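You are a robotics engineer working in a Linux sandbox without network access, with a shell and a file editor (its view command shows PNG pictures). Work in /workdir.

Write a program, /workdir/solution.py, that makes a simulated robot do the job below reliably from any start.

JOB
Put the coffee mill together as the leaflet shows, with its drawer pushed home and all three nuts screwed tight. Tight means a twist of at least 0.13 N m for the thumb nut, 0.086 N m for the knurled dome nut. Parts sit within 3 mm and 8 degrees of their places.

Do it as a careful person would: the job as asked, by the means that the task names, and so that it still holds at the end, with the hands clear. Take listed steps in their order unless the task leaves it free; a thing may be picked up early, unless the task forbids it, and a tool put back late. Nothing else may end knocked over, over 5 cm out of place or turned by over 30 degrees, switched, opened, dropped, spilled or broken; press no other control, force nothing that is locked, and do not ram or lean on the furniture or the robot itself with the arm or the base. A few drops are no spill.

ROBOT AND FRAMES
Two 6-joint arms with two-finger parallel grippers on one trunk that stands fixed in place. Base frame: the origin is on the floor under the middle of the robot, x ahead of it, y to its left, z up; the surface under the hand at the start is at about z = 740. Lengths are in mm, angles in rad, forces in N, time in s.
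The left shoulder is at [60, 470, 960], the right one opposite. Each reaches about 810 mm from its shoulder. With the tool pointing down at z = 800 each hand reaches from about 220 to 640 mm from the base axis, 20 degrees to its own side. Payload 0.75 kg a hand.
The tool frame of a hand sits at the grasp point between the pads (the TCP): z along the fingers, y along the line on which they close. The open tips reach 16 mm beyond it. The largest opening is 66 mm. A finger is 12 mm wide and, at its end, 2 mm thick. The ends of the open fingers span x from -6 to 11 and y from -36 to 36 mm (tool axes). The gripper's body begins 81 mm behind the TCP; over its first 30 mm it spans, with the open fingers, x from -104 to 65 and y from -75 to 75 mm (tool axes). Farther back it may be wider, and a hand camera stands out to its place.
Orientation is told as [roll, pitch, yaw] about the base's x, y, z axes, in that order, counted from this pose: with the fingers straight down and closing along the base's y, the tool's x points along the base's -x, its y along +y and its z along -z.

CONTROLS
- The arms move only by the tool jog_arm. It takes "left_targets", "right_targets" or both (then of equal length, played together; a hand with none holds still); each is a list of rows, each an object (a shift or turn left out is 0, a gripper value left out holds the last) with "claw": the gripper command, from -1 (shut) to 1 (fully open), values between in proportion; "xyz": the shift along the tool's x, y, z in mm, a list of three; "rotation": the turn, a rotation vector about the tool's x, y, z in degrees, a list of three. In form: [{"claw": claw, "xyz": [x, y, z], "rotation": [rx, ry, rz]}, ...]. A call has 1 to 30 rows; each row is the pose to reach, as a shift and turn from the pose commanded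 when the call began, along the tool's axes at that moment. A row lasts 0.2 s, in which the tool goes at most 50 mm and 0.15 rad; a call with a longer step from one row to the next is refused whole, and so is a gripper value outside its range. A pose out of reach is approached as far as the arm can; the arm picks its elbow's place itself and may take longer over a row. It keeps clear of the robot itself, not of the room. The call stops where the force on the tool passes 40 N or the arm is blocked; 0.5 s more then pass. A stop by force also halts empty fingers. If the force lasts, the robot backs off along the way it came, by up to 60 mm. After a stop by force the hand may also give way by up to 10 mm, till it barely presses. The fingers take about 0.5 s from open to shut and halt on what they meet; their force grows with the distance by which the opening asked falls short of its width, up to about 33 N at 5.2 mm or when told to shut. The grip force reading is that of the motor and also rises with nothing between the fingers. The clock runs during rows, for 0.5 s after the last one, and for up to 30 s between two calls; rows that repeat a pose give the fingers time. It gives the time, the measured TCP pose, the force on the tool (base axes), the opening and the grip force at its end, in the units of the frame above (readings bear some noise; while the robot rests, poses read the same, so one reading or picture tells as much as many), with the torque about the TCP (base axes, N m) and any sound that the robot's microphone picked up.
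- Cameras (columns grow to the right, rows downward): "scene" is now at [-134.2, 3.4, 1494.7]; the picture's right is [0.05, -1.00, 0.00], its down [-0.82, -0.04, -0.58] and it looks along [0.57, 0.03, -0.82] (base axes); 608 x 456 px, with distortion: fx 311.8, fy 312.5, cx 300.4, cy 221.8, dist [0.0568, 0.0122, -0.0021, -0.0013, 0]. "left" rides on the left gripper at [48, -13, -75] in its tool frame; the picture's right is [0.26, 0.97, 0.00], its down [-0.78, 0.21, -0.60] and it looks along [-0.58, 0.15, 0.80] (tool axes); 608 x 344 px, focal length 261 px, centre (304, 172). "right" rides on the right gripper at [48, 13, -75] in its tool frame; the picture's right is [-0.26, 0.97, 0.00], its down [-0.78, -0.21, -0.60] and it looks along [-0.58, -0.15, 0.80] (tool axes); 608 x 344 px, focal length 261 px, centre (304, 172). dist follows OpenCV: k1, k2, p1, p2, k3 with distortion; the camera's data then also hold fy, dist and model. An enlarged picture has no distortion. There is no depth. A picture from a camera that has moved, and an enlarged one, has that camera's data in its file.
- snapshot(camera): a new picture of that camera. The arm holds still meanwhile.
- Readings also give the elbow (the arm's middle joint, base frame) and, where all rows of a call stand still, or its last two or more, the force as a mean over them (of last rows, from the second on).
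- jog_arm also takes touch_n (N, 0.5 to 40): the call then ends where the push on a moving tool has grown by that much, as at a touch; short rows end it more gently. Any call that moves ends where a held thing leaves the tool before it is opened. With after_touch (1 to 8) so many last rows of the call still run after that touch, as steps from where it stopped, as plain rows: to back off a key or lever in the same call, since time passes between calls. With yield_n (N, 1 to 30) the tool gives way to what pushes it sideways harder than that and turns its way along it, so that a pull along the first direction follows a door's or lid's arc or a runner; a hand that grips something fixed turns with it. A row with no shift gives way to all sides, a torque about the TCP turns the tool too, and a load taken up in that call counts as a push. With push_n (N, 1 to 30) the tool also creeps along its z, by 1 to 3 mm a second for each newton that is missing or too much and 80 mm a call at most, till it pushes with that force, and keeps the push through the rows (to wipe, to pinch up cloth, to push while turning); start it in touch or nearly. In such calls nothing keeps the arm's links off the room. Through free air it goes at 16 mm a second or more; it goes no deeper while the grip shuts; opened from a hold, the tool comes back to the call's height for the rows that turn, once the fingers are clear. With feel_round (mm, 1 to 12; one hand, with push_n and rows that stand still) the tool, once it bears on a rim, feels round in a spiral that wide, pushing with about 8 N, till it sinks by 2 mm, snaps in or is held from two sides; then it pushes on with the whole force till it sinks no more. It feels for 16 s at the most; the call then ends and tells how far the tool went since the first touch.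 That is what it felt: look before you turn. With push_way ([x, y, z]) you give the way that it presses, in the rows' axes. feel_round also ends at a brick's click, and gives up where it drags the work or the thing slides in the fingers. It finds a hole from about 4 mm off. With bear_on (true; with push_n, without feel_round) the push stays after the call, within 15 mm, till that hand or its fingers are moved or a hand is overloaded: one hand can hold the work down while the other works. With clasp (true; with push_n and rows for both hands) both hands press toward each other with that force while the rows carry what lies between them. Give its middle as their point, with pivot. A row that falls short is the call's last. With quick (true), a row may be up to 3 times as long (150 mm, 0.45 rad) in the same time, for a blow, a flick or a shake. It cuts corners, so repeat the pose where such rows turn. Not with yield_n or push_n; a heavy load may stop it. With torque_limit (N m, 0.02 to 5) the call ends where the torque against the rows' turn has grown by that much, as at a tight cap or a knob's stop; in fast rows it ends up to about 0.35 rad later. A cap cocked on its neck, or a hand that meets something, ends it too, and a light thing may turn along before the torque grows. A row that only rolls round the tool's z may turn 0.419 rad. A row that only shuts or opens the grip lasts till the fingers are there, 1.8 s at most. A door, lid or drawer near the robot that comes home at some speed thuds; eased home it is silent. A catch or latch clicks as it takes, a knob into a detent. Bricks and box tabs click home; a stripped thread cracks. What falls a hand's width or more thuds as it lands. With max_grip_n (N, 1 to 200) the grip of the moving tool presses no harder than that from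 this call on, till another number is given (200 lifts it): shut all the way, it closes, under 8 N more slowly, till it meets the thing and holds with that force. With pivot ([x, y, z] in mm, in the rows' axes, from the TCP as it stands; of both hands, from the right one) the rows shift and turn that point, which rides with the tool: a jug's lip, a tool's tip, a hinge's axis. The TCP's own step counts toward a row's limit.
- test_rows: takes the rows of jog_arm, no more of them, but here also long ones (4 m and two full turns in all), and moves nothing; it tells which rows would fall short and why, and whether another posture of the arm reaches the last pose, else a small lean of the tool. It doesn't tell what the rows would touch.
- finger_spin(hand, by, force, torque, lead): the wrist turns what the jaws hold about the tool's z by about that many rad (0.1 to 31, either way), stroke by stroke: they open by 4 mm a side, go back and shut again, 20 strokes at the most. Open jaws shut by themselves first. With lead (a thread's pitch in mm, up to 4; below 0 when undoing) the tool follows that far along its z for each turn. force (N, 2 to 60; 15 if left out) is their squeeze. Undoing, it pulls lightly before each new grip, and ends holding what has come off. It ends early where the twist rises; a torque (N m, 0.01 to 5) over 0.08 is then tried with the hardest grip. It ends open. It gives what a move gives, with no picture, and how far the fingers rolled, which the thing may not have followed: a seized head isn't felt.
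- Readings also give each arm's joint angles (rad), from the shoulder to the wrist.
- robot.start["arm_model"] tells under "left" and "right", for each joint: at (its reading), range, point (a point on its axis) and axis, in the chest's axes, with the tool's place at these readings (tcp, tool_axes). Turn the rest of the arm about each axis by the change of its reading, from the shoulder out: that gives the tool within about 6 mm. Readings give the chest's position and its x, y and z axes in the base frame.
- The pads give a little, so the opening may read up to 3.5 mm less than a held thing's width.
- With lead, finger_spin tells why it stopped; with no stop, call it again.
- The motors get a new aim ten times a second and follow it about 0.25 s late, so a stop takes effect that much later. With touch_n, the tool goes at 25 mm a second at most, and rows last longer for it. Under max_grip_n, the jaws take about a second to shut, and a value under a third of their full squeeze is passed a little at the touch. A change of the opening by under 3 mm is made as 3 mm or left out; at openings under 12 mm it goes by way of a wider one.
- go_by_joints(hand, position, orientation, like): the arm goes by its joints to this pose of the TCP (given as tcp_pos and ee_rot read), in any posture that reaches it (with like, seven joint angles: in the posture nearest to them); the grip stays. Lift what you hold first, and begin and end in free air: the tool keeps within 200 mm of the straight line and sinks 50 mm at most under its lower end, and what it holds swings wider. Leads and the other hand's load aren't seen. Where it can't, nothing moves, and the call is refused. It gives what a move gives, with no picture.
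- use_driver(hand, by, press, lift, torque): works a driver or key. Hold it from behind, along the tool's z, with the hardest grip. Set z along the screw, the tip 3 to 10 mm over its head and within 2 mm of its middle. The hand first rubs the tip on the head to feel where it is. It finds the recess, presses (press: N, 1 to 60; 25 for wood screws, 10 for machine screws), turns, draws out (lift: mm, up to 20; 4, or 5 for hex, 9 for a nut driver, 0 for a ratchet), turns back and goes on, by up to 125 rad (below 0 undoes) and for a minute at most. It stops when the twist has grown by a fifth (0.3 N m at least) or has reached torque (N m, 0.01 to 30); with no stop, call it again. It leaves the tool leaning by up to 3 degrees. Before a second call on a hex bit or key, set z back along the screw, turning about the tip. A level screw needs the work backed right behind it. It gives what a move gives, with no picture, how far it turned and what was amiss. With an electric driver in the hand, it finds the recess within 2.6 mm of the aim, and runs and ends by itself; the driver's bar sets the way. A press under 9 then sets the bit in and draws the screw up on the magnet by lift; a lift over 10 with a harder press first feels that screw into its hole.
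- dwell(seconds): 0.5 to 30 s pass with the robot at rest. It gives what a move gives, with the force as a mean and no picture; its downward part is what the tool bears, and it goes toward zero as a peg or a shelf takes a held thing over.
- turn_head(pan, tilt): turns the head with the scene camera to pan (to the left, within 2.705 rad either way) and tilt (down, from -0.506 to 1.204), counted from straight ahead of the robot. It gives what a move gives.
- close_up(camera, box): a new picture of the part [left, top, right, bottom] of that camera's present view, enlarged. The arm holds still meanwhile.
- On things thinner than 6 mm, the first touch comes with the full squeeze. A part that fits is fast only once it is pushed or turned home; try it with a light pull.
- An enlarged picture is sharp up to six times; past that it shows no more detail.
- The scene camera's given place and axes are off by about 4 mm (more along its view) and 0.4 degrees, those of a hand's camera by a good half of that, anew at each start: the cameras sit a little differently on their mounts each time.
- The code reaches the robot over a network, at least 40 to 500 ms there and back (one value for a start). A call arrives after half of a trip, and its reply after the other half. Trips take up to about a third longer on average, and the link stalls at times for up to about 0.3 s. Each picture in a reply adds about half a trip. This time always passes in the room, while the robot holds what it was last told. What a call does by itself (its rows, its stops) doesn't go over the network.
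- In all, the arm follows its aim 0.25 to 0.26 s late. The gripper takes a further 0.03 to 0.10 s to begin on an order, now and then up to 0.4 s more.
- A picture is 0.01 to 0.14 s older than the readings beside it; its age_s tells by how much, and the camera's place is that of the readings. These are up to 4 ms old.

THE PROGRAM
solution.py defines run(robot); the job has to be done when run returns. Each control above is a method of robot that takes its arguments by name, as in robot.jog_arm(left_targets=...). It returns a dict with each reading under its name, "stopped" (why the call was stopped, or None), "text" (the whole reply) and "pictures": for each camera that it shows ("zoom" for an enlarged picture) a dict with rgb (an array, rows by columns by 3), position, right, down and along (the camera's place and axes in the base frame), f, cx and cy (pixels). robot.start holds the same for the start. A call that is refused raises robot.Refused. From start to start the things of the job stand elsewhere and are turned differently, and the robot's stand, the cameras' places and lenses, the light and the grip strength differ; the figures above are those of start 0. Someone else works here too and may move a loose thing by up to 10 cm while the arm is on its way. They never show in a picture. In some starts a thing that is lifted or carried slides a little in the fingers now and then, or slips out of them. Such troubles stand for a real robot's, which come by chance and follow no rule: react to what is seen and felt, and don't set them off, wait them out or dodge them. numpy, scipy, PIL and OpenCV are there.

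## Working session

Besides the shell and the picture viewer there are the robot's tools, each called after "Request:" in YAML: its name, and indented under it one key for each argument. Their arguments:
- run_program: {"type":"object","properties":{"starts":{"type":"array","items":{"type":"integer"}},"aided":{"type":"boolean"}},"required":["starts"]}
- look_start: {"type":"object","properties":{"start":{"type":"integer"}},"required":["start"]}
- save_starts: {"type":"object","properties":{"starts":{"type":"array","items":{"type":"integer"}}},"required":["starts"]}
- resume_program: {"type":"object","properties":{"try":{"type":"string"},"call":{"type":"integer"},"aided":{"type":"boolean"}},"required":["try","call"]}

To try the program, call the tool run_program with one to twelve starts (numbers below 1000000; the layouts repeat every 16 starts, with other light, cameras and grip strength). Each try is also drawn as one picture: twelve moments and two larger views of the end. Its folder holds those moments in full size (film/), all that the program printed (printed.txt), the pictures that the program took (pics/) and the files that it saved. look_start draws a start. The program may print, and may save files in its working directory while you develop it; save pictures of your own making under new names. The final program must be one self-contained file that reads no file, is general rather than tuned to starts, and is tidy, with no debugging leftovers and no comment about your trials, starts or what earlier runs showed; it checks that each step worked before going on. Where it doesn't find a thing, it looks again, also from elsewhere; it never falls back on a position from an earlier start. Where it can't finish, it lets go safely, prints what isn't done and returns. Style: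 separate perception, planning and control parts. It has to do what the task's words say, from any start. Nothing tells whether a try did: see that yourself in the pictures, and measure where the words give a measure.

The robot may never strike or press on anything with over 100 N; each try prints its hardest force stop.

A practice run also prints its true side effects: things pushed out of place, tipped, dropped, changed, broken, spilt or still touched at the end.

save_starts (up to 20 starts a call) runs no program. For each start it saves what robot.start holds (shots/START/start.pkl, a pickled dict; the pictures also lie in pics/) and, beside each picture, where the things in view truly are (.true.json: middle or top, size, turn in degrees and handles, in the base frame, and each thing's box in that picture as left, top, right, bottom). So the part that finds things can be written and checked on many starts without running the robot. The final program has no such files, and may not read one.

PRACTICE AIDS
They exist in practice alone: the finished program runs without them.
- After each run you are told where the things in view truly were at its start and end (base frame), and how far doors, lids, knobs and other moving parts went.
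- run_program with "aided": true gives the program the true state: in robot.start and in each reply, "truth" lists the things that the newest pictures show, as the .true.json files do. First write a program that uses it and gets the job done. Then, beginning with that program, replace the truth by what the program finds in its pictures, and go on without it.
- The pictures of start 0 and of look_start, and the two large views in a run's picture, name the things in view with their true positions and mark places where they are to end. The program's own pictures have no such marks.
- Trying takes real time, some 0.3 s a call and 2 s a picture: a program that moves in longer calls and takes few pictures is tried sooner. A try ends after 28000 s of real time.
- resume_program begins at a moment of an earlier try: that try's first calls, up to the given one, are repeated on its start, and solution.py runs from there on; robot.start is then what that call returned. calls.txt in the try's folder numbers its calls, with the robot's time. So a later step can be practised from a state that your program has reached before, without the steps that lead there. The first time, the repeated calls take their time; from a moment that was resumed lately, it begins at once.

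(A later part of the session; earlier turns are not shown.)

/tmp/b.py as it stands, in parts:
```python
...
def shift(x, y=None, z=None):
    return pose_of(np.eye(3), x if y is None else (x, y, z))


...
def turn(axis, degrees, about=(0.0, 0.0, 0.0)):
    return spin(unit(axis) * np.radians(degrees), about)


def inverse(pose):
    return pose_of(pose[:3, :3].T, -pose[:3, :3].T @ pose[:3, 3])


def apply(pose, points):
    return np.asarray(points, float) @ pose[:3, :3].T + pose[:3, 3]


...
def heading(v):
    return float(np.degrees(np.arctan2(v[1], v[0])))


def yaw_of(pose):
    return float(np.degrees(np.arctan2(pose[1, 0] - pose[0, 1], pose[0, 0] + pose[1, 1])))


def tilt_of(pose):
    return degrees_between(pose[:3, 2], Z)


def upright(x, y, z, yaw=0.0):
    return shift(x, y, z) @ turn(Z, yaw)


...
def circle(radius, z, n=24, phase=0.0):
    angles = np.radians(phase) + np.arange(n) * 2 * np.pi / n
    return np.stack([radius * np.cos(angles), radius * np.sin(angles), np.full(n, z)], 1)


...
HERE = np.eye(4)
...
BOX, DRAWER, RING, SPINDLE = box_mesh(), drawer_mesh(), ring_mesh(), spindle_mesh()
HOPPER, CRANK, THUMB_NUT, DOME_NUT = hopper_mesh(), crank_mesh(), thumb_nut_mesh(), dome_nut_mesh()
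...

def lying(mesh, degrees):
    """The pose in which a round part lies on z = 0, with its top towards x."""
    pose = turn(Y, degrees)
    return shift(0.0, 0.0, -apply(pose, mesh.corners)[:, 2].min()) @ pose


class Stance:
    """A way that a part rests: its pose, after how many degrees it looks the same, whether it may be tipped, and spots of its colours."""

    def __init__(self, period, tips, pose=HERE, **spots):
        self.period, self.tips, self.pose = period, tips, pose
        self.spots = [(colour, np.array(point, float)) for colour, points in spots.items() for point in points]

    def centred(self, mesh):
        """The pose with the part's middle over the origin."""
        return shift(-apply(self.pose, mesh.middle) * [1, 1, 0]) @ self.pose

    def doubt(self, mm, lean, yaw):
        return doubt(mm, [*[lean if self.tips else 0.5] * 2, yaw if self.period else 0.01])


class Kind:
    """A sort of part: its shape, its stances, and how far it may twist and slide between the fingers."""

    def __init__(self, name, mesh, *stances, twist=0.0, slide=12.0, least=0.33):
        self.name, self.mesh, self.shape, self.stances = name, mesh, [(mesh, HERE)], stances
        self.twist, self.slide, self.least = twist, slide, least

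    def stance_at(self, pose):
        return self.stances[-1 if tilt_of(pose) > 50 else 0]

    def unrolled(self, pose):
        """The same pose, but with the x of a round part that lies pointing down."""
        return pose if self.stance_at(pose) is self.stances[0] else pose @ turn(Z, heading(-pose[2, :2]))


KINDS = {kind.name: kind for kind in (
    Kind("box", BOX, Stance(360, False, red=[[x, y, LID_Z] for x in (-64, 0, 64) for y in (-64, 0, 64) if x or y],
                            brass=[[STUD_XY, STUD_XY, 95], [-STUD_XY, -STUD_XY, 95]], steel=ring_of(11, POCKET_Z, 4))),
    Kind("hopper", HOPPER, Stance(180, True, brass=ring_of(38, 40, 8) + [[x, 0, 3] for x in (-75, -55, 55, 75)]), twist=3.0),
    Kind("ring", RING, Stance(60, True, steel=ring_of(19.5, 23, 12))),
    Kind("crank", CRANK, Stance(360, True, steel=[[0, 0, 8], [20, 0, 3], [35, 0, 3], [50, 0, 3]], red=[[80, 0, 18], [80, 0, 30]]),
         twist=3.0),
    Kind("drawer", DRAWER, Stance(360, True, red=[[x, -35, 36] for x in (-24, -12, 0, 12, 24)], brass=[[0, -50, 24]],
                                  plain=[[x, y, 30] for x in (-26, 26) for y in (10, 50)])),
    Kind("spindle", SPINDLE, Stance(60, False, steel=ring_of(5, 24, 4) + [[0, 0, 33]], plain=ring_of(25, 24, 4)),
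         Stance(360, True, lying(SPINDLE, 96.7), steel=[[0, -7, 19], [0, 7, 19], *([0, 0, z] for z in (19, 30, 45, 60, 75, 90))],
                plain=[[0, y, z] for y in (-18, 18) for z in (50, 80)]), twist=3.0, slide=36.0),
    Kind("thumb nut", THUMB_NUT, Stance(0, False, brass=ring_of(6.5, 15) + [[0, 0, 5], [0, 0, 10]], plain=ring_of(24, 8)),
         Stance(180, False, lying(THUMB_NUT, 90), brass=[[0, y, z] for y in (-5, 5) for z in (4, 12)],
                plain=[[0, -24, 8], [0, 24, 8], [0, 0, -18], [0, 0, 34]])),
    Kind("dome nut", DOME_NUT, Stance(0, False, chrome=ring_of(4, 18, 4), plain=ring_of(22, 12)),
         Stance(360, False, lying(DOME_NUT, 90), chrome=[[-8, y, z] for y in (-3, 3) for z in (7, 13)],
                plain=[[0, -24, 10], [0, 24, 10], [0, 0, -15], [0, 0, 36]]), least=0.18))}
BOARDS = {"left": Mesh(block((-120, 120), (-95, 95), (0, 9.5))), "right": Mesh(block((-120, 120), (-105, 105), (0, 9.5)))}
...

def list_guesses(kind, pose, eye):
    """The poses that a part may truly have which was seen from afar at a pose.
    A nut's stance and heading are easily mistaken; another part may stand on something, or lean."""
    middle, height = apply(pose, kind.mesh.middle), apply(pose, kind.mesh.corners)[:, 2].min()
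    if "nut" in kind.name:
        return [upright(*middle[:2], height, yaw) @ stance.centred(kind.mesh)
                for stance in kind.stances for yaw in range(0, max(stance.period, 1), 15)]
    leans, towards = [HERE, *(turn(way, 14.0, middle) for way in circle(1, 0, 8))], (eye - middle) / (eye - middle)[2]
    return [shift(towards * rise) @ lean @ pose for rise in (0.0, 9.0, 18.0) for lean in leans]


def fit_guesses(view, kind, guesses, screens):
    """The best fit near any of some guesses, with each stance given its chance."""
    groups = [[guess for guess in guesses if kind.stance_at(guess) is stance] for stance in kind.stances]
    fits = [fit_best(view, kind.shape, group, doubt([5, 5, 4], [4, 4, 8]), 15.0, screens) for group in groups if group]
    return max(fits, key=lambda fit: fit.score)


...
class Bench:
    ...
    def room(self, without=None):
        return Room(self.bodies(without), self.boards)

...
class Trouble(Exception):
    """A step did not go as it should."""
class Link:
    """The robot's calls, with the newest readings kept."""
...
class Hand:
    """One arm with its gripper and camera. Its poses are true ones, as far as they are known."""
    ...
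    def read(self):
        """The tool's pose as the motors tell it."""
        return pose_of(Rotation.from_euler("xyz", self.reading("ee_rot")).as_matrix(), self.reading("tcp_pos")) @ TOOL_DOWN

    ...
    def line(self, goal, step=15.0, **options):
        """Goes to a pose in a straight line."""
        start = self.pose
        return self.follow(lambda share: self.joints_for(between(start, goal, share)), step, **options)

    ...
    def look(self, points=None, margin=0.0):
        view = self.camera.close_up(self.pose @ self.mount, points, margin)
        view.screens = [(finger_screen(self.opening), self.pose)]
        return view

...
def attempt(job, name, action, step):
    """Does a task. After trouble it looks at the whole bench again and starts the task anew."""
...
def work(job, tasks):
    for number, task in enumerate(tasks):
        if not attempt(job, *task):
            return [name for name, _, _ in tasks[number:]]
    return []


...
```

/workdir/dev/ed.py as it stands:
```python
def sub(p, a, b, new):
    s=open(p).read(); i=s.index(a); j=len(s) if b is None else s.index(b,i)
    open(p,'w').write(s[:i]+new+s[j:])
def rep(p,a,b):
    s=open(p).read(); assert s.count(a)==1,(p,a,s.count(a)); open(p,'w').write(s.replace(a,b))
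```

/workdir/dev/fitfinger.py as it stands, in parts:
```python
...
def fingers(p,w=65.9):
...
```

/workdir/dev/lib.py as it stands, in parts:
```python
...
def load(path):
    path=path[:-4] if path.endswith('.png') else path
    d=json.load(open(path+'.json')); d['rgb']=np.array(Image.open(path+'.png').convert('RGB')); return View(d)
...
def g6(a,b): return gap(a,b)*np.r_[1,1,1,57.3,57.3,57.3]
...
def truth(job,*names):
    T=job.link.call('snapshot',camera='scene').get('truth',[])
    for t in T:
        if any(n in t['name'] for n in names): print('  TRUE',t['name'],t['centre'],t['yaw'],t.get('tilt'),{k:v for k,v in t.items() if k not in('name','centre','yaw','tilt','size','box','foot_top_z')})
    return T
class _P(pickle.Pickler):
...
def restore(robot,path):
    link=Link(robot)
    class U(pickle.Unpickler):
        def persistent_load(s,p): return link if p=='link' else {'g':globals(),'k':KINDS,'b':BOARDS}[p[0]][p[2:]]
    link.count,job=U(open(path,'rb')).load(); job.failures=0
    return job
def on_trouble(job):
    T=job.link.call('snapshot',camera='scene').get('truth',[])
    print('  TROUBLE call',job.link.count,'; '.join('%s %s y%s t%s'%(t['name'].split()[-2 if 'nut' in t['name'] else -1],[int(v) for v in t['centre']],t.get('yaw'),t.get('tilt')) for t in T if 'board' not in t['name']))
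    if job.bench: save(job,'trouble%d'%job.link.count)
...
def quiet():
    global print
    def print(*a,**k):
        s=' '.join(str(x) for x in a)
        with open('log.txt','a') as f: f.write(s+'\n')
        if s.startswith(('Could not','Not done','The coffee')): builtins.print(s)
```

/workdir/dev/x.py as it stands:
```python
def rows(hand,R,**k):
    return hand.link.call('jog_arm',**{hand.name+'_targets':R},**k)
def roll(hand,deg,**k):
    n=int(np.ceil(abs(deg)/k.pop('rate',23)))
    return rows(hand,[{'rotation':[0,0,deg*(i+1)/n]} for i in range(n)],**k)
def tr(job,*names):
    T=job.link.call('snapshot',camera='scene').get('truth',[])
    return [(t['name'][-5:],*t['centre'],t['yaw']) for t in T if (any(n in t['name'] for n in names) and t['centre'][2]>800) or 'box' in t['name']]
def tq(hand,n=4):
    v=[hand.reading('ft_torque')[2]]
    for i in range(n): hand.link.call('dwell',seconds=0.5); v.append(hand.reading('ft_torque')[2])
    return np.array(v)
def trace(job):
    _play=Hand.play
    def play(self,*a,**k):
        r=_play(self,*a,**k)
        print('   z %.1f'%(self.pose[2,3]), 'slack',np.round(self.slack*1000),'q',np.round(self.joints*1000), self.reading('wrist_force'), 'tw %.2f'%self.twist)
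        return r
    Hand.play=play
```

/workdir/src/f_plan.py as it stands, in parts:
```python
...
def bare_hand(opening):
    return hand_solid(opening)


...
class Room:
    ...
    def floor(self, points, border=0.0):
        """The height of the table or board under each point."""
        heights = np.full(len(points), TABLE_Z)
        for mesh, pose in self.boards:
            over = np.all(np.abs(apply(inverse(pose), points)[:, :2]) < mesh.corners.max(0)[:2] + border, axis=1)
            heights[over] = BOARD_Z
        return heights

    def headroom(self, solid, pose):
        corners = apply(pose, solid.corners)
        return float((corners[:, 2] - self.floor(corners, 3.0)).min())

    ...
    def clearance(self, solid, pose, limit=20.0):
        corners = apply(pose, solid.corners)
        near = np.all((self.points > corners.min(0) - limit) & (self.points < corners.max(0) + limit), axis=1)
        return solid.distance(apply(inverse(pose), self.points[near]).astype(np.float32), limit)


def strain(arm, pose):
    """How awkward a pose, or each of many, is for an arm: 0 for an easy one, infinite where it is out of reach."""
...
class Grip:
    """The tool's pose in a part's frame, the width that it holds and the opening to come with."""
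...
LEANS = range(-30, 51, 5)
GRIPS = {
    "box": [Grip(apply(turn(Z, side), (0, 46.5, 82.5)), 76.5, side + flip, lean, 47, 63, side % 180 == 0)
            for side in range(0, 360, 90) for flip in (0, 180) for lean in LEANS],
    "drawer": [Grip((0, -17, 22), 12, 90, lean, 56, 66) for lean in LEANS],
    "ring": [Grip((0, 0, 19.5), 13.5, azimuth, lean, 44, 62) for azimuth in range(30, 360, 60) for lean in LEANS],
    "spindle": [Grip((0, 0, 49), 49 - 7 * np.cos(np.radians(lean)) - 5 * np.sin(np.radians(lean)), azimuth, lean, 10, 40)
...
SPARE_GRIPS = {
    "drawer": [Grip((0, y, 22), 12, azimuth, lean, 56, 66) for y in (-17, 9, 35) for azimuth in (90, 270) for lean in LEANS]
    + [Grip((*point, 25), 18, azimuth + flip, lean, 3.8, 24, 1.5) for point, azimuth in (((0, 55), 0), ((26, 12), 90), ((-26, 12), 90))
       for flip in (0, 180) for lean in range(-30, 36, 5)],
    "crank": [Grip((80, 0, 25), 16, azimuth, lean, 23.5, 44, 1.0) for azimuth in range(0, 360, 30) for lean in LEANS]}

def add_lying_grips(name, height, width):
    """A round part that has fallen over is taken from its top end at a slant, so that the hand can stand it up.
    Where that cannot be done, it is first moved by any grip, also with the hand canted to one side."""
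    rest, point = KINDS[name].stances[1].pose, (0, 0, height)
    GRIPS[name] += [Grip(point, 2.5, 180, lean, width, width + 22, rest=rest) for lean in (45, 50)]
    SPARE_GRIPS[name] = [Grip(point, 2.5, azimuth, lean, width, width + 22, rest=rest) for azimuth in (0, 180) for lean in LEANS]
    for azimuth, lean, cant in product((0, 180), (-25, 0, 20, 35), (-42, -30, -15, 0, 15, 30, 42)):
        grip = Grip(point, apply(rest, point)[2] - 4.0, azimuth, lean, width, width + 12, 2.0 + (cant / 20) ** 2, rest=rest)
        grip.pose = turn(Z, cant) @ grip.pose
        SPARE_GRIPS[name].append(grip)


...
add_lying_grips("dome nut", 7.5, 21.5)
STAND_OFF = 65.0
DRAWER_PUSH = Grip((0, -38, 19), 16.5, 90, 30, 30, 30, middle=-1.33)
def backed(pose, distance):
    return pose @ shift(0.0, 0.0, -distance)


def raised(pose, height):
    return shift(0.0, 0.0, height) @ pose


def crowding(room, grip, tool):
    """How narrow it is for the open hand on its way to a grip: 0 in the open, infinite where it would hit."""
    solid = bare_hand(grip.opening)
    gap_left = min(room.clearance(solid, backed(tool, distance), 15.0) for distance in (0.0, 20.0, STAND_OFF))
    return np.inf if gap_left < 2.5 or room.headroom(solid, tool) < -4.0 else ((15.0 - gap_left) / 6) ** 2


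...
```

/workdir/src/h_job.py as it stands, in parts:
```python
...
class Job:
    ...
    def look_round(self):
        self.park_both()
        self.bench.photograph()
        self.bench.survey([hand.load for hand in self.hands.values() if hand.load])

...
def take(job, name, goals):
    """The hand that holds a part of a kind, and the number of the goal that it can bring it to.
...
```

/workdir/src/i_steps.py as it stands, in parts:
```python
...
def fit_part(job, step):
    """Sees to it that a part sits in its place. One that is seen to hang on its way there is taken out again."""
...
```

View /workdir/pics/m.png

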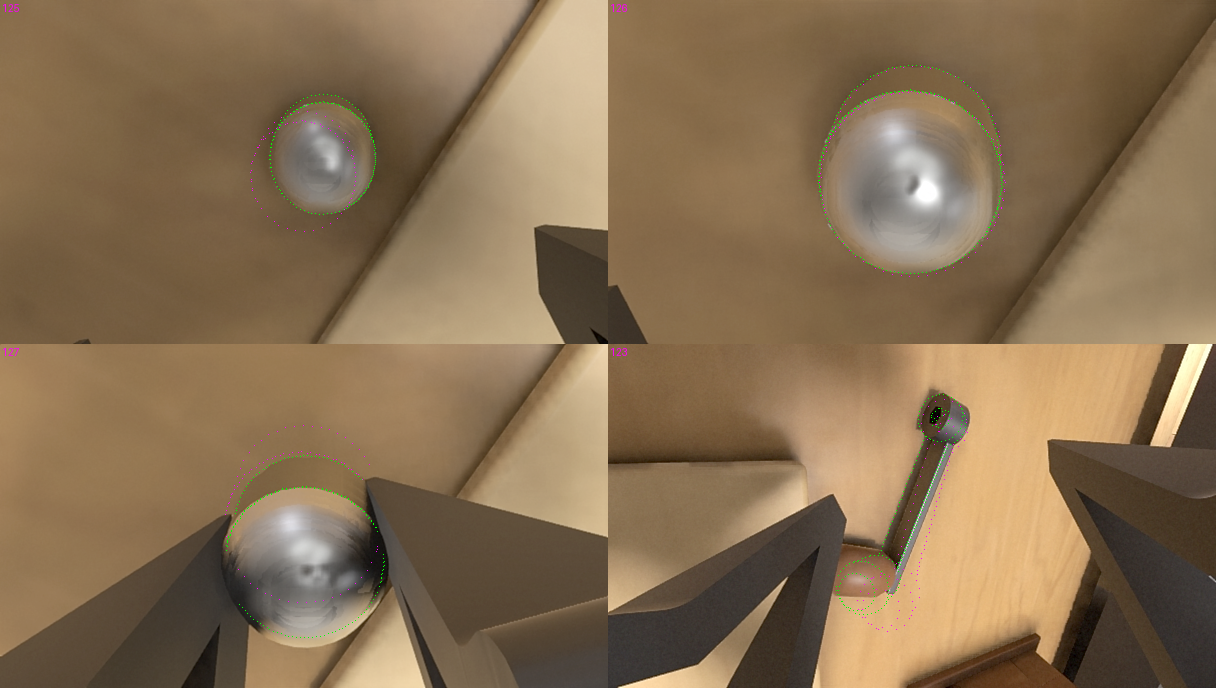

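```bash
cd /workdir && grep -l "held thing left" runs/03[5-8]_start*/log.txt runs/04*/log.txt | while read f; do awk -v f=$f '/DONE bring the box/{exit} /held thing left/{print f, $0}' $f; done | cut -c1-150
cat > solution.py <<'EOF'
exec(open('/workdir/dev/lib.py').read()); exec(open('/workdir/dev/x.py').read())
_call2=Link.call
def call2(self,name,**k):
    r=_call2(self,name,**k)
    if name=='jog_arm' and 'right_targets' in k: print(self.count,len(k['right_targets']),r['right_tcp_pos'],np.degrees(r['right_ee_rot']),r['right_gripper_width'],r['right_grip_force'],r['right_wrist_force'])
    return r
Link.call=call2
_grip=Hand.grip
def grip(self,o,**k):
    r=_grip(self,o,**k); self.look(); return r
Hand.grip=grip
def run(robot):
    job=restore(robot,'/workdir/runs/043_start43/t00.pkl')
    work(job,TASKS[1:2])
EOF
```

```text
runs/038_start7/log.txt   STOP 31 jog_arm stopped in row 19 (right hand): the held thing left the tool; the commanded pose is now the measured one
runs/043_start43/log.txt   STOP 26 jog_arm stopped in row 5 (right hand): the held thing left the tool; the commanded pose is now the measured one
runs/043_start43/log.txt   STOP 50 jog_arm stopped in row 11 (right hand): the held thing left the tool; the commanded pose is now the measured one
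```

Request:
resume_program:
  try: "043_start43"
  call: 18
  aided: true

```text
start 43: the program ran to its end; ended at 63 s after 18 calls; force stops 0; side effects: none; picture: runs/044_start43/film.png
truly, at the start (base frame, mm): coffee mill box middle [566.0, 5.0, 791.0], turned 82.0 degrees; mill drawer middle [432.0, 261.0, 769.0], turned -48.0 degrees; ring burr middle [567.0, 301.0, 760.0], turned -86.0 degrees; burr spindle middle [626.0, 151.0, 804.0], turned -91.0 degrees; mill hopper middle [605.0, -205.0, 776.0], turned -90.0 degrees; mill crank middle [408.0, -300.0, 765.0], turned 55.0 degrees; thumb nut middle [534.0, -148.0, 758.0], turned 108.0 degrees; thumb nut middle [600.0, -331.0, 748.0], turned 16.0 degrees; knurled dome nut middle [546.0, -337.0, 750.0], turned 88.0 degrees; burr board middle [557.0, 198.0, 752.0], turned -91.0 degrees
truly, at the end (base frame, mm): coffee mill box middle [294.0, -73.0, 791.0], turned 180.0 degrees; mill drawer middle [432.0, 261.0, 769.0], turned -48.0 degrees; ring burr middle [567.0, 301.0, 760.0], turned -86.0 degrees; burr spindle middle [626.0, 151.0, 804.0], turned -91.0 degrees; mill hopper middle [605.0, -205.0, 776.0], turned -90.0 degrees; mill crank middle [408.0, -300.0, 765.0], turned 55.0 degrees; thumb nut middle [600.0, -331.0, 748.0], turned 16.0 degrees; knurled dome nut middle [546.0, -337.0, 750.0], turned 88.0 degrees; hopper board middle [545.0, -205.0, 745.0], turned -90.0 degrees; burr board middle [557.0, 198.0, 752.0], turned -91.0 degrees
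19 17 [509.4, -33.9, 871.0] [  -4.01   28.07 -102.79] 63.0 0.0 [-12.4, -10.6, 0.9]
  [1] box 0.77 n280 [-1.3  3.   2.3  0.3 -0.5 -0.6]
21 3 [517.9, -7.0, 845.3] [  -2.58   29.62 -103.3 ] 63.0 0.0 [-14.8, -13.0, 0.9]
  [2] box 0.78 n293 [ 0.5  0.9  0.8  0.1 -0.1  0.4]
23 3 [517.3, -4.6, 845.5] [  -2.18   29.79 -103.02] 63.0 0.1 [-4.7, -4.4, 1.8]
24 3 [517.0, -4.6, 845.2] [  -2.18   29.68 -103.02] 63.0 0.0 [5.7, 3.9, 0.9]
25 3 [516.1, -6.2, 843.9] [  -2.23   29.11 -102.73] 63.0 0.1 [-4.5, -4.7, 0.2]
26 3 [516.3, 0.6, 830.0] [  -2.12   29.11 -102.5 ] 63.0 0.0 [-14.1, -12.4, 1.8]
27 3 [520.2, 3.6, 830.5] [  -1.49   29.79 -102.5 ] 63.0 0.1 [-1.4, -2.0, 3.2]
28 3 [518.3, 3.5, 829.3] [  -2.06   29.39 -102.5 ] 63.0 0.0 [-8.3, -8.5, 1.4]
29 1 [518.8, 3.3, 829.5] [  -2.06   29.39 -102.62] 48.6 24.6 [-14.5, -12.1, 0.3]
31 16 [291.8, -2.1, 829.3] [  -1.83   29.39 -101.81] 48.6 24.3 [9.4, 10.2, -8.8]
32 15 [302.4, -121.1, 832.0] [-2.46 30.02 -4.3 ] 48.6 24.6 [-8.7, -6.8, -0.4]
33 1 [306.9, -124.2, 832.5] [-2.52 29.74 -4.07] 62.6 0.0 [-9.0, -6.5, 0.8]
35 3 [329.8, -123.7, 872.1] [-1.38 29.62 -4.01] 62.6 0.1 [-0.5, 0.1, -4.4]
  [3] box 0.78 n296 [-0.1 -1.4 -0.1 -0.7  0.1 -1.5]
DONE bring the box within reach t=62
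== SAVED t01 call 36
```

```bash
cd /workdir && cat > /tmp/e.py <<'EOF'
exec(open('/workdir/dev/ed.py').read())
S='src/d_survey.py'
sub(S,'def lying(mesh, degrees):','class Stance:','''def lying(mesh, axis, degrees):
    """The pose in which a part lies on z = 0 when it has toppled about an axis."""
    pose = turn(axis, degrees)
    return shift(0.0, 0.0, -apply(pose, mesh.corners)[:, 2].min()) @ pose


''')
sub(S,'class Kind:','KINDS = ','''class Kind:
    """A sort of part: its shape, its stances, whether it rolls, and how far it may twist and slide between the fingers."""

    def __init__(self, name, mesh, *stances, rolls=False, twist=0.0, slide=12.0, least=0.33):
        self.name, self.mesh, self.shape, self.stances = name, mesh, [(mesh, HERE)], stances
        self.rolls, self.twist, self.slide, self.least = rolls, twist, slide, least

    def unrolled(self, pose):
        """The same pose, but with the x of a round part that lies pointing down."""
        return pose @ turn(Z, heading(-pose[2, :2])) if self.rolls and tilt_of(pose) > 50 else pose

    def stance_at(self, pose):
        return max(self.stances, key=lambda stance: stance.pose[2, :3] @ self.unrolled(pose)[2, :3])


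CRANK_SPOTS = {"steel": [[0, 0, 8], [20, 0, 3], [35, 0, 3], [50, 0, 3]], "red": [[80, 0, 18], [80, 0, 30]]}
''')
rep(S,'''    Kind("crank", CRANK, Stance(360, True, steel=[[0, 0, 8], [20, 0, 3], [35, 0, 3], [50, 0, 3]], red=[[80, 0, 18], [80, 0, 30]]),
         twist=3.0),
''','''    Kind("crank", CRANK, *(Stance(360, True, lying(CRANK, X, roll), **CRANK_SPOTS) for roll in (0, 90, -90)), twist=3.0),
''')
rep(S,'lying(SPINDLE, 96.7)','lying(SPINDLE, Y, 96.7)')
rep(S,'lying(THUMB_NUT, 90)','lying(THUMB_NUT, Y, 90)')
rep(S,'lying(DOME_NUT, 90)','lying(DOME_NUT, Y, 90)')
rep(S,'for z in (50, 80)]), twist=3.0','for z in (50, 80)]), rolls=True, twist=3.0')
rep(S,'[0, 0, -18], [0, 0, 34]])),','[0, 0, -18], [0, 0, 34]]), rolls=True),')
rep(S,'[0, 0, 36]]), least=0.18)','[0, 0, 36]]), rolls=True, least=0.18)')
sub(S,'def list_guesses','def fit_guesses','''def list_guesses(kind, pose, eye):
    """The poses that a part may truly have which was seen from afar at a pose.
    Its stance and heading may be mistaken; one that is bigger than a nut may also lean, or stand on something."""
    middle, height = apply(pose, kind.mesh.middle), apply(pose, kind.mesh.corners)[:, 2].min()
    rests = [upright(*middle[:2], height, yaw_of(pose) + yaw) @ stance.centred(kind.mesh)
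             for stance in kind.stances for yaw in range(0, max(stance.period, 1), 15)]
    leans, towards = [HERE, *(turn(way, 14.0, middle) for way in circle(1, 0, 8))], (eye - middle) / (eye - middle)[2]
    return rests + [shift(towards * rise) @ lean @ pose for rise in (0.0, 9.0, 18.0) for lean in leans if "nut" not in kind.name]


''')
P='src/f_plan.py'
sub(P,'def add_lying_grips','STAND_OFF','''def add_lying_grips(name, point, width):
    """A part that has fallen over is taken by a round place, from its top end at a slant, so that the hand can stand it up.
    Where that cannot be done, it is first moved by any grip, also with the hand canted to one side."""
    kind, spares = KINDS[name], SPARE_GRIPS.setdefault(name, [])
    for rest in (stance.pose for stance in kind.stances[1:]):
        top = heading(rest[:3, 2])
        GRIPS[name] += [Grip(point, 2.5, top + 180, lean, width, width + 22, rest=rest) for lean in (45, 50) if kind.rolls]
        spares += [Grip(point, 2.5, top + side, lean, width, width + 22, rest=rest) for side in (0, 180) for lean in LEANS]
        for side, lean, cant in product((0, 180), (-25, 0, 20, 35), (-42, -30, -15, 0, 15, 30, 42)):
            grip = Grip(point, apply(rest, point)[2] - 4.0, top + side, lean, width, width + 12, 2.0 + (cant / 20) ** 2, rest=rest)
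            grip.pose = turn(Z, cant, point) @ grip.pose
            spares.append(grip)


add_lying_grips("spindle", (0, 0, 49), 10)
add_lying_grips("crank", (80, 0, 23), 23.5)
add_lying_grips("thumb nut", (0, 0, 8), 19.5)
add_lying_grips("dome nut", (0, 0, 7.5), 21.5)
''')
rep(P,'''    def headroom(self, solid, pose):
        corners = apply(pose, solid.corners)
        return float((corners[:, 2] - self.floor(corners, 3.0)).min())''','''    def headroom(self, solid, pose, border=3.0):
        corners = apply(pose, solid.corners)
        return float((corners[:, 2] - self.floor(corners, border)).min())''')
rep(P,'''    return np.inf if gap_left < 2.5 or room.headroom(solid, tool) < -4.0 else ((15.0 - gap_left) / 6) ** 2
''','''    if gap_left < 2.5 or room.headroom(solid, tool) < -4.0:
        return np.inf
    return ((15.0 - gap_left) / 6) ** 2 + sum(2.0 for border in (7.0, 12.0) if room.headroom(solid, tool, border) < -4.0)
''')
EOF
python3 /tmp/e.py && python3 build.py /tmp/b.py && cat dev/surv.py | head -50; grep -n "def turn\|def heading\|def yaw_of\|def tilt_of" -A6 src/a_geometry.py
```

```text
exec(open('/workdir/dev/lib.py').read())
NAMES={'box':'coffee mill box','hopper':'mill hopper','ring':'ring burr','crank':'mill crank','drawer':'mill drawer','spindle':'burr spindle','thumb nut':'thumb nut','dome nut':'knurled dome nut'}
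imgs=[]
for f in sys.argv[1:]:
    P,truth=pickle.load(open(f+'/survey.pkl','rb')); t0=time.time()
    plan=plan_view([View(p) for p in P],(190,820),(-500,570),0.7); S=Survey(plan); line=[]
    for n in ('box','hopper','ring','crank','drawer','spindle','thumb nut','thumb nut','dome nut'):
        k=KINDS[n]; fit=S.find(k,TABLE_Z) if n=="box" else S.find(k)
        if fit.score==0: line.append(n+' NONE'); continue
        S.add(k.mesh,fit.pose); c=apply(fit.pose,k.mesh.middle)
        t=min([t for t in truth if t['name']==NAMES[n]],key=lambda t:length(c-t['centre']))
        e=c-t['centre']
        line.append('%s %.2f d%.0f y%.0f t%.0f/%.0f'%(n[:3],fit.score,length(e[:2]),wrap(yaw_of(fit.pose)-t['yaw'],k.stances[0].period) if k.stances[0].period else 0,tilt_of(fit.pose),t.get('tilt',0)))
    B=[]
    for s in BOARDS:
        fit=S.find_board(s); B.append((BOARDS[s],fit.pose)); line.append('%.2f'%fit.score)
    print(f[-2:],'|'.join(line),'%.0fs'%(time.time()-t0))
    imgs.append(draw(plan,S.bodies+B,gamma=1)[:700,80:1500])
sheet(imgs[:4],'pics/a.png',1)
43:def turn(axis, degrees, about=(0.0, 0.0, 0.0)):
44-    return spin(unit(axis) * np.radians(degrees), about)
45-
46-
47-def inverse(pose):
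48-    return pose_of(pose[:3, :3].T, -pose[:3, :3].T @ pose[:3, 3])
49-
--
81:def heading(v):
82-    return float(np.degrees(np.arctan2(v[1], v[0])))
83-
84-
85:def yaw_of(pose):
86-    return float(np.degrees(np.arctan2(pose[1, 0] - pose[0, 1], pose[0, 0] + pose[1, 1])))
87-
88-
89:def tilt_of(pose):
90-    return degrees_between(pose[:3, 2], Z)
91-
92-
93-def upright(x, y, z, yaw=0.0):
94-    return shift(x, y, z) @ turn(Z, yaw)
95-
```

```bash
cd /workdir && time python3 dev/surv.py runs/008_start* 2>&1 | grep -o "^..\|cra[^|]*\|[0-9]*s$" | paste - - - ; cat > solution.py <<'EOF'
exec(open('/workdir/dev/lib.py').read()); exec(open('/workdir/dev/x.py').read())
def run(robot):
    job=restore(robot,'/workdir/runs/043_start43/trouble571.pkl')
    job.look_round(); job.failures=1
    fit_part(job,STEPS[6]); truth(job,'crank','box')
EOF
```

```text
t0	cra 0.75 d6 y0 t0/0	6s
t1	cra 0.69 d13 y-0 t1/0	6s
10	cra 0.72 d10 y1 t0/0	6s
11	cra 0.72 d2 y-1 t12/12	6s
t2	cra 0.69 d7 y0 t2/0	6s
t3	cra 0.57 d7 y0 t10/9	6s
t4	cra 0.61 d5 y-1 t2/0	6s
t5	cra 0.62 d9 y-0 t2/0	6s
t6	cra 0.69 d17 y0 t1/0	6s
t7	cra 0.71 d10 y1 t2/0	6s
t8	cra 0.65 d5 y-1 t12/13	7s
t9	cra 0.63 d19 y-0 t3/0	6s
real	1m15.367s
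user	1m21.039s
sys	0m0.473s
```

Request:
resume_program:
  try: "043_start43"
  call: 571
  aided: true

```text
start 43: the program crashed; ended at 1047 s after 20 calls; force stops 0; side effects: mill crank is still touched; picture: runs/045_start43/film.png
truly, at the start (base frame, mm): coffee mill box middle [566.0, 5.0, 791.0], turned 82.0 degrees; mill drawer middle [432.0, 261.0, 769.0], turned -48.0 degrees; ring burr middle [567.0, 301.0, 760.0], turned -86.0 degrees; burr spindle middle [626.0, 151.0, 804.0], turned -91.0 degrees; mill hopper middle [605.0, -205.0, 776.0], turned -90.0 degrees; mill crank middle [408.0, -300.0, 765.0], turned 55.0 degrees; thumb nut middle [534.0, -148.0, 758.0], turned 108.0 degrees; thumb nut middle [600.0, -331.0, 748.0], turned 16.0 degrees; knurled dome nut middle [546.0, -337.0, 750.0], turned 88.0 degrees; burr board middle [557.0, 198.0, 752.0], turned -91.0 degrees
truly, at the end (base frame, mm): coffee mill box middle [300.0, -174.0, 791.0], turned 179.0 degrees; mill drawer middle [294.0, -45.0, 759.0], turned 179.0 degrees; ring burr middle [293.0, -63.0, 756.0], turned 121.0 degrees; burr spindle middle [270.0, -50.0, 780.0], turned -119.0 degrees; mill hopper middle [305.0, -53.0, 806.0], turned -178.0 degrees; mill crank middle [282.0, -141.0, 942.0], turned 113.0 degrees; thumb nut middle [242.0, -126.0, 835.0], turned -174.0 degrees; knurled dome nut middle [546.0, -337.0, 750.0], turned 88.0 degrees; hopper board middle [545.0, -205.0, 745.0], turned -90.0 degrees
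  [1] box 0.14 n403 [-13.1  -4.9  -0.7  -0.2   0.2   1.6]
  CLOSE 0.66 226 [ 410. -292.  767.] [ 410. -292.  767.] 13
PICK crank right 13 6.2
  [2] crank 0.65 n226 [-2.7 -3.8  0.7  0.6  0.5 -0. ]
  [3] crank 0.65 n281 [ 0.3 -0.4 -0.5 -0.1 -0.7 -0. ]
  opening 17.6 [ 0.88  0.08 -0.34  0.09 -0.19  0.2 ] 24.9
  [4] crank 0.45 n119 [-0.3 -0.2  0.3  0.1 -1.   2.5]
  held [ 0.68  0.01 -0.51  0.18 -0.95 -2.06] 17.6
  [5] crank 0.46 n87 [ 0.   0.   0.1  0.1 -0.   0.6]
  SLID [-0.01 -0.23 -0.04 -1.69 -0.22  7.09] 0.4621372575283733 0.5451837864634618
  [6] box 0.24 n195 [-1.2  9.3  0.5  0.1 -0.1  0.3]
Traceback (most recent call last):
  File "solution.py", line 5, in run
    fit_part(job,STEPS[6]); truth(job,'crank','box')
    ~~~~~~~~^^^^^^^^^^^^^^
  File "/workdir/src/i_steps.py", line 134, in fit_part
    hand, margin, least = lower_part(job, step), None, 0.25
                          ~~~~~~~~~~^^^^^^^^^^^
  File "/workdir/src/i_steps.py", line 119, in lower_part
    insertion.come()
    ~~~~~~~~~~~~~~^^
  File "/workdir/src/h_job.py", line 239, in come
    job.sight_work(hand, 15.0)
    ~~~~~~~~~~~~~~^^^^^^^^^^^^
  File "/workdir/src/h_job.py", line 102, in sight_work
    self.sight_box(hand, reach, view=view, screens=[(hand.load.kind.mesh, hand.carried)])
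    ~~~~~~~~~~~~~~^^^^^^^^^^^^^^^^^^^^^^^^^^^^^^^^^^^^^^^^^^^^^^^^^^^^^^^^^^^^^^^^^^^^^^^
  File "/workdir/src/h_job.py", line 47, in sight_box
    raise Trouble("the box is not where it was")
<run_path>.Trouble: the box is not where it was
```

```bash
cd /workdir && cat > dev/topple.py <<'EOF'
exec(open('/workdir/dev/lib.py').read()); exec(open('/workdir/dev/x.py').read()); quiet()
NAME='crank'
def run(robot):
    rng=np.random.default_rng(int(abs(robot.start['left_tcp_pos'][0]*1000+robot.start['right_tcp_pos'][1]*77+robot.start['pictures']['scene']['rgb'].sum())))
    job=Job(robot); work(job,TASKS[:2]); bench=job.bench
    step=[s for s in STEPS if s.name==NAME][0]
    goals=[bench.box.pose@p for p in step.places if 30 <= (yaw_of(bench.box.pose @ p) - BLOCK_HEADING) % 360 < 150]
    def first(job):
        hand,_=take(job,NAME,goals)
        hand.line(raised(hand.pose,20))
        c=hand.carried; tools=[turn(c[:3,0],s*50,apply(c,hand.load.kind.mesh.middle))@hand.pose for s in rng.permutation([1,-1])]
        t=min(tools,key=lambda t:(strain(hand.arm,t)>8)+2*(bench.room().clearance(bare_hand(44),t)<10)+4*(strain(hand.arm,t)==np.inf))
        hand.line(t); hand.load=None; hand.grip(60); hand.line(raised(backed(hand.pose,30),40))
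    attempt(job,'topple',first,None); on_trouble(job)
    def again(job):
        if not job.failures: raise Trouble('toppled')
        hand,n=take(job,NAME,goals)
        print('Could take it',hand.name,np.round(g6(inverse(hand.hold.pose),hand.load.pose),1))
    attempt(job,'take',again,None); on_trouble(job)
EOF
cp dev/topple.py solution.py
```

```text
(no output)
```

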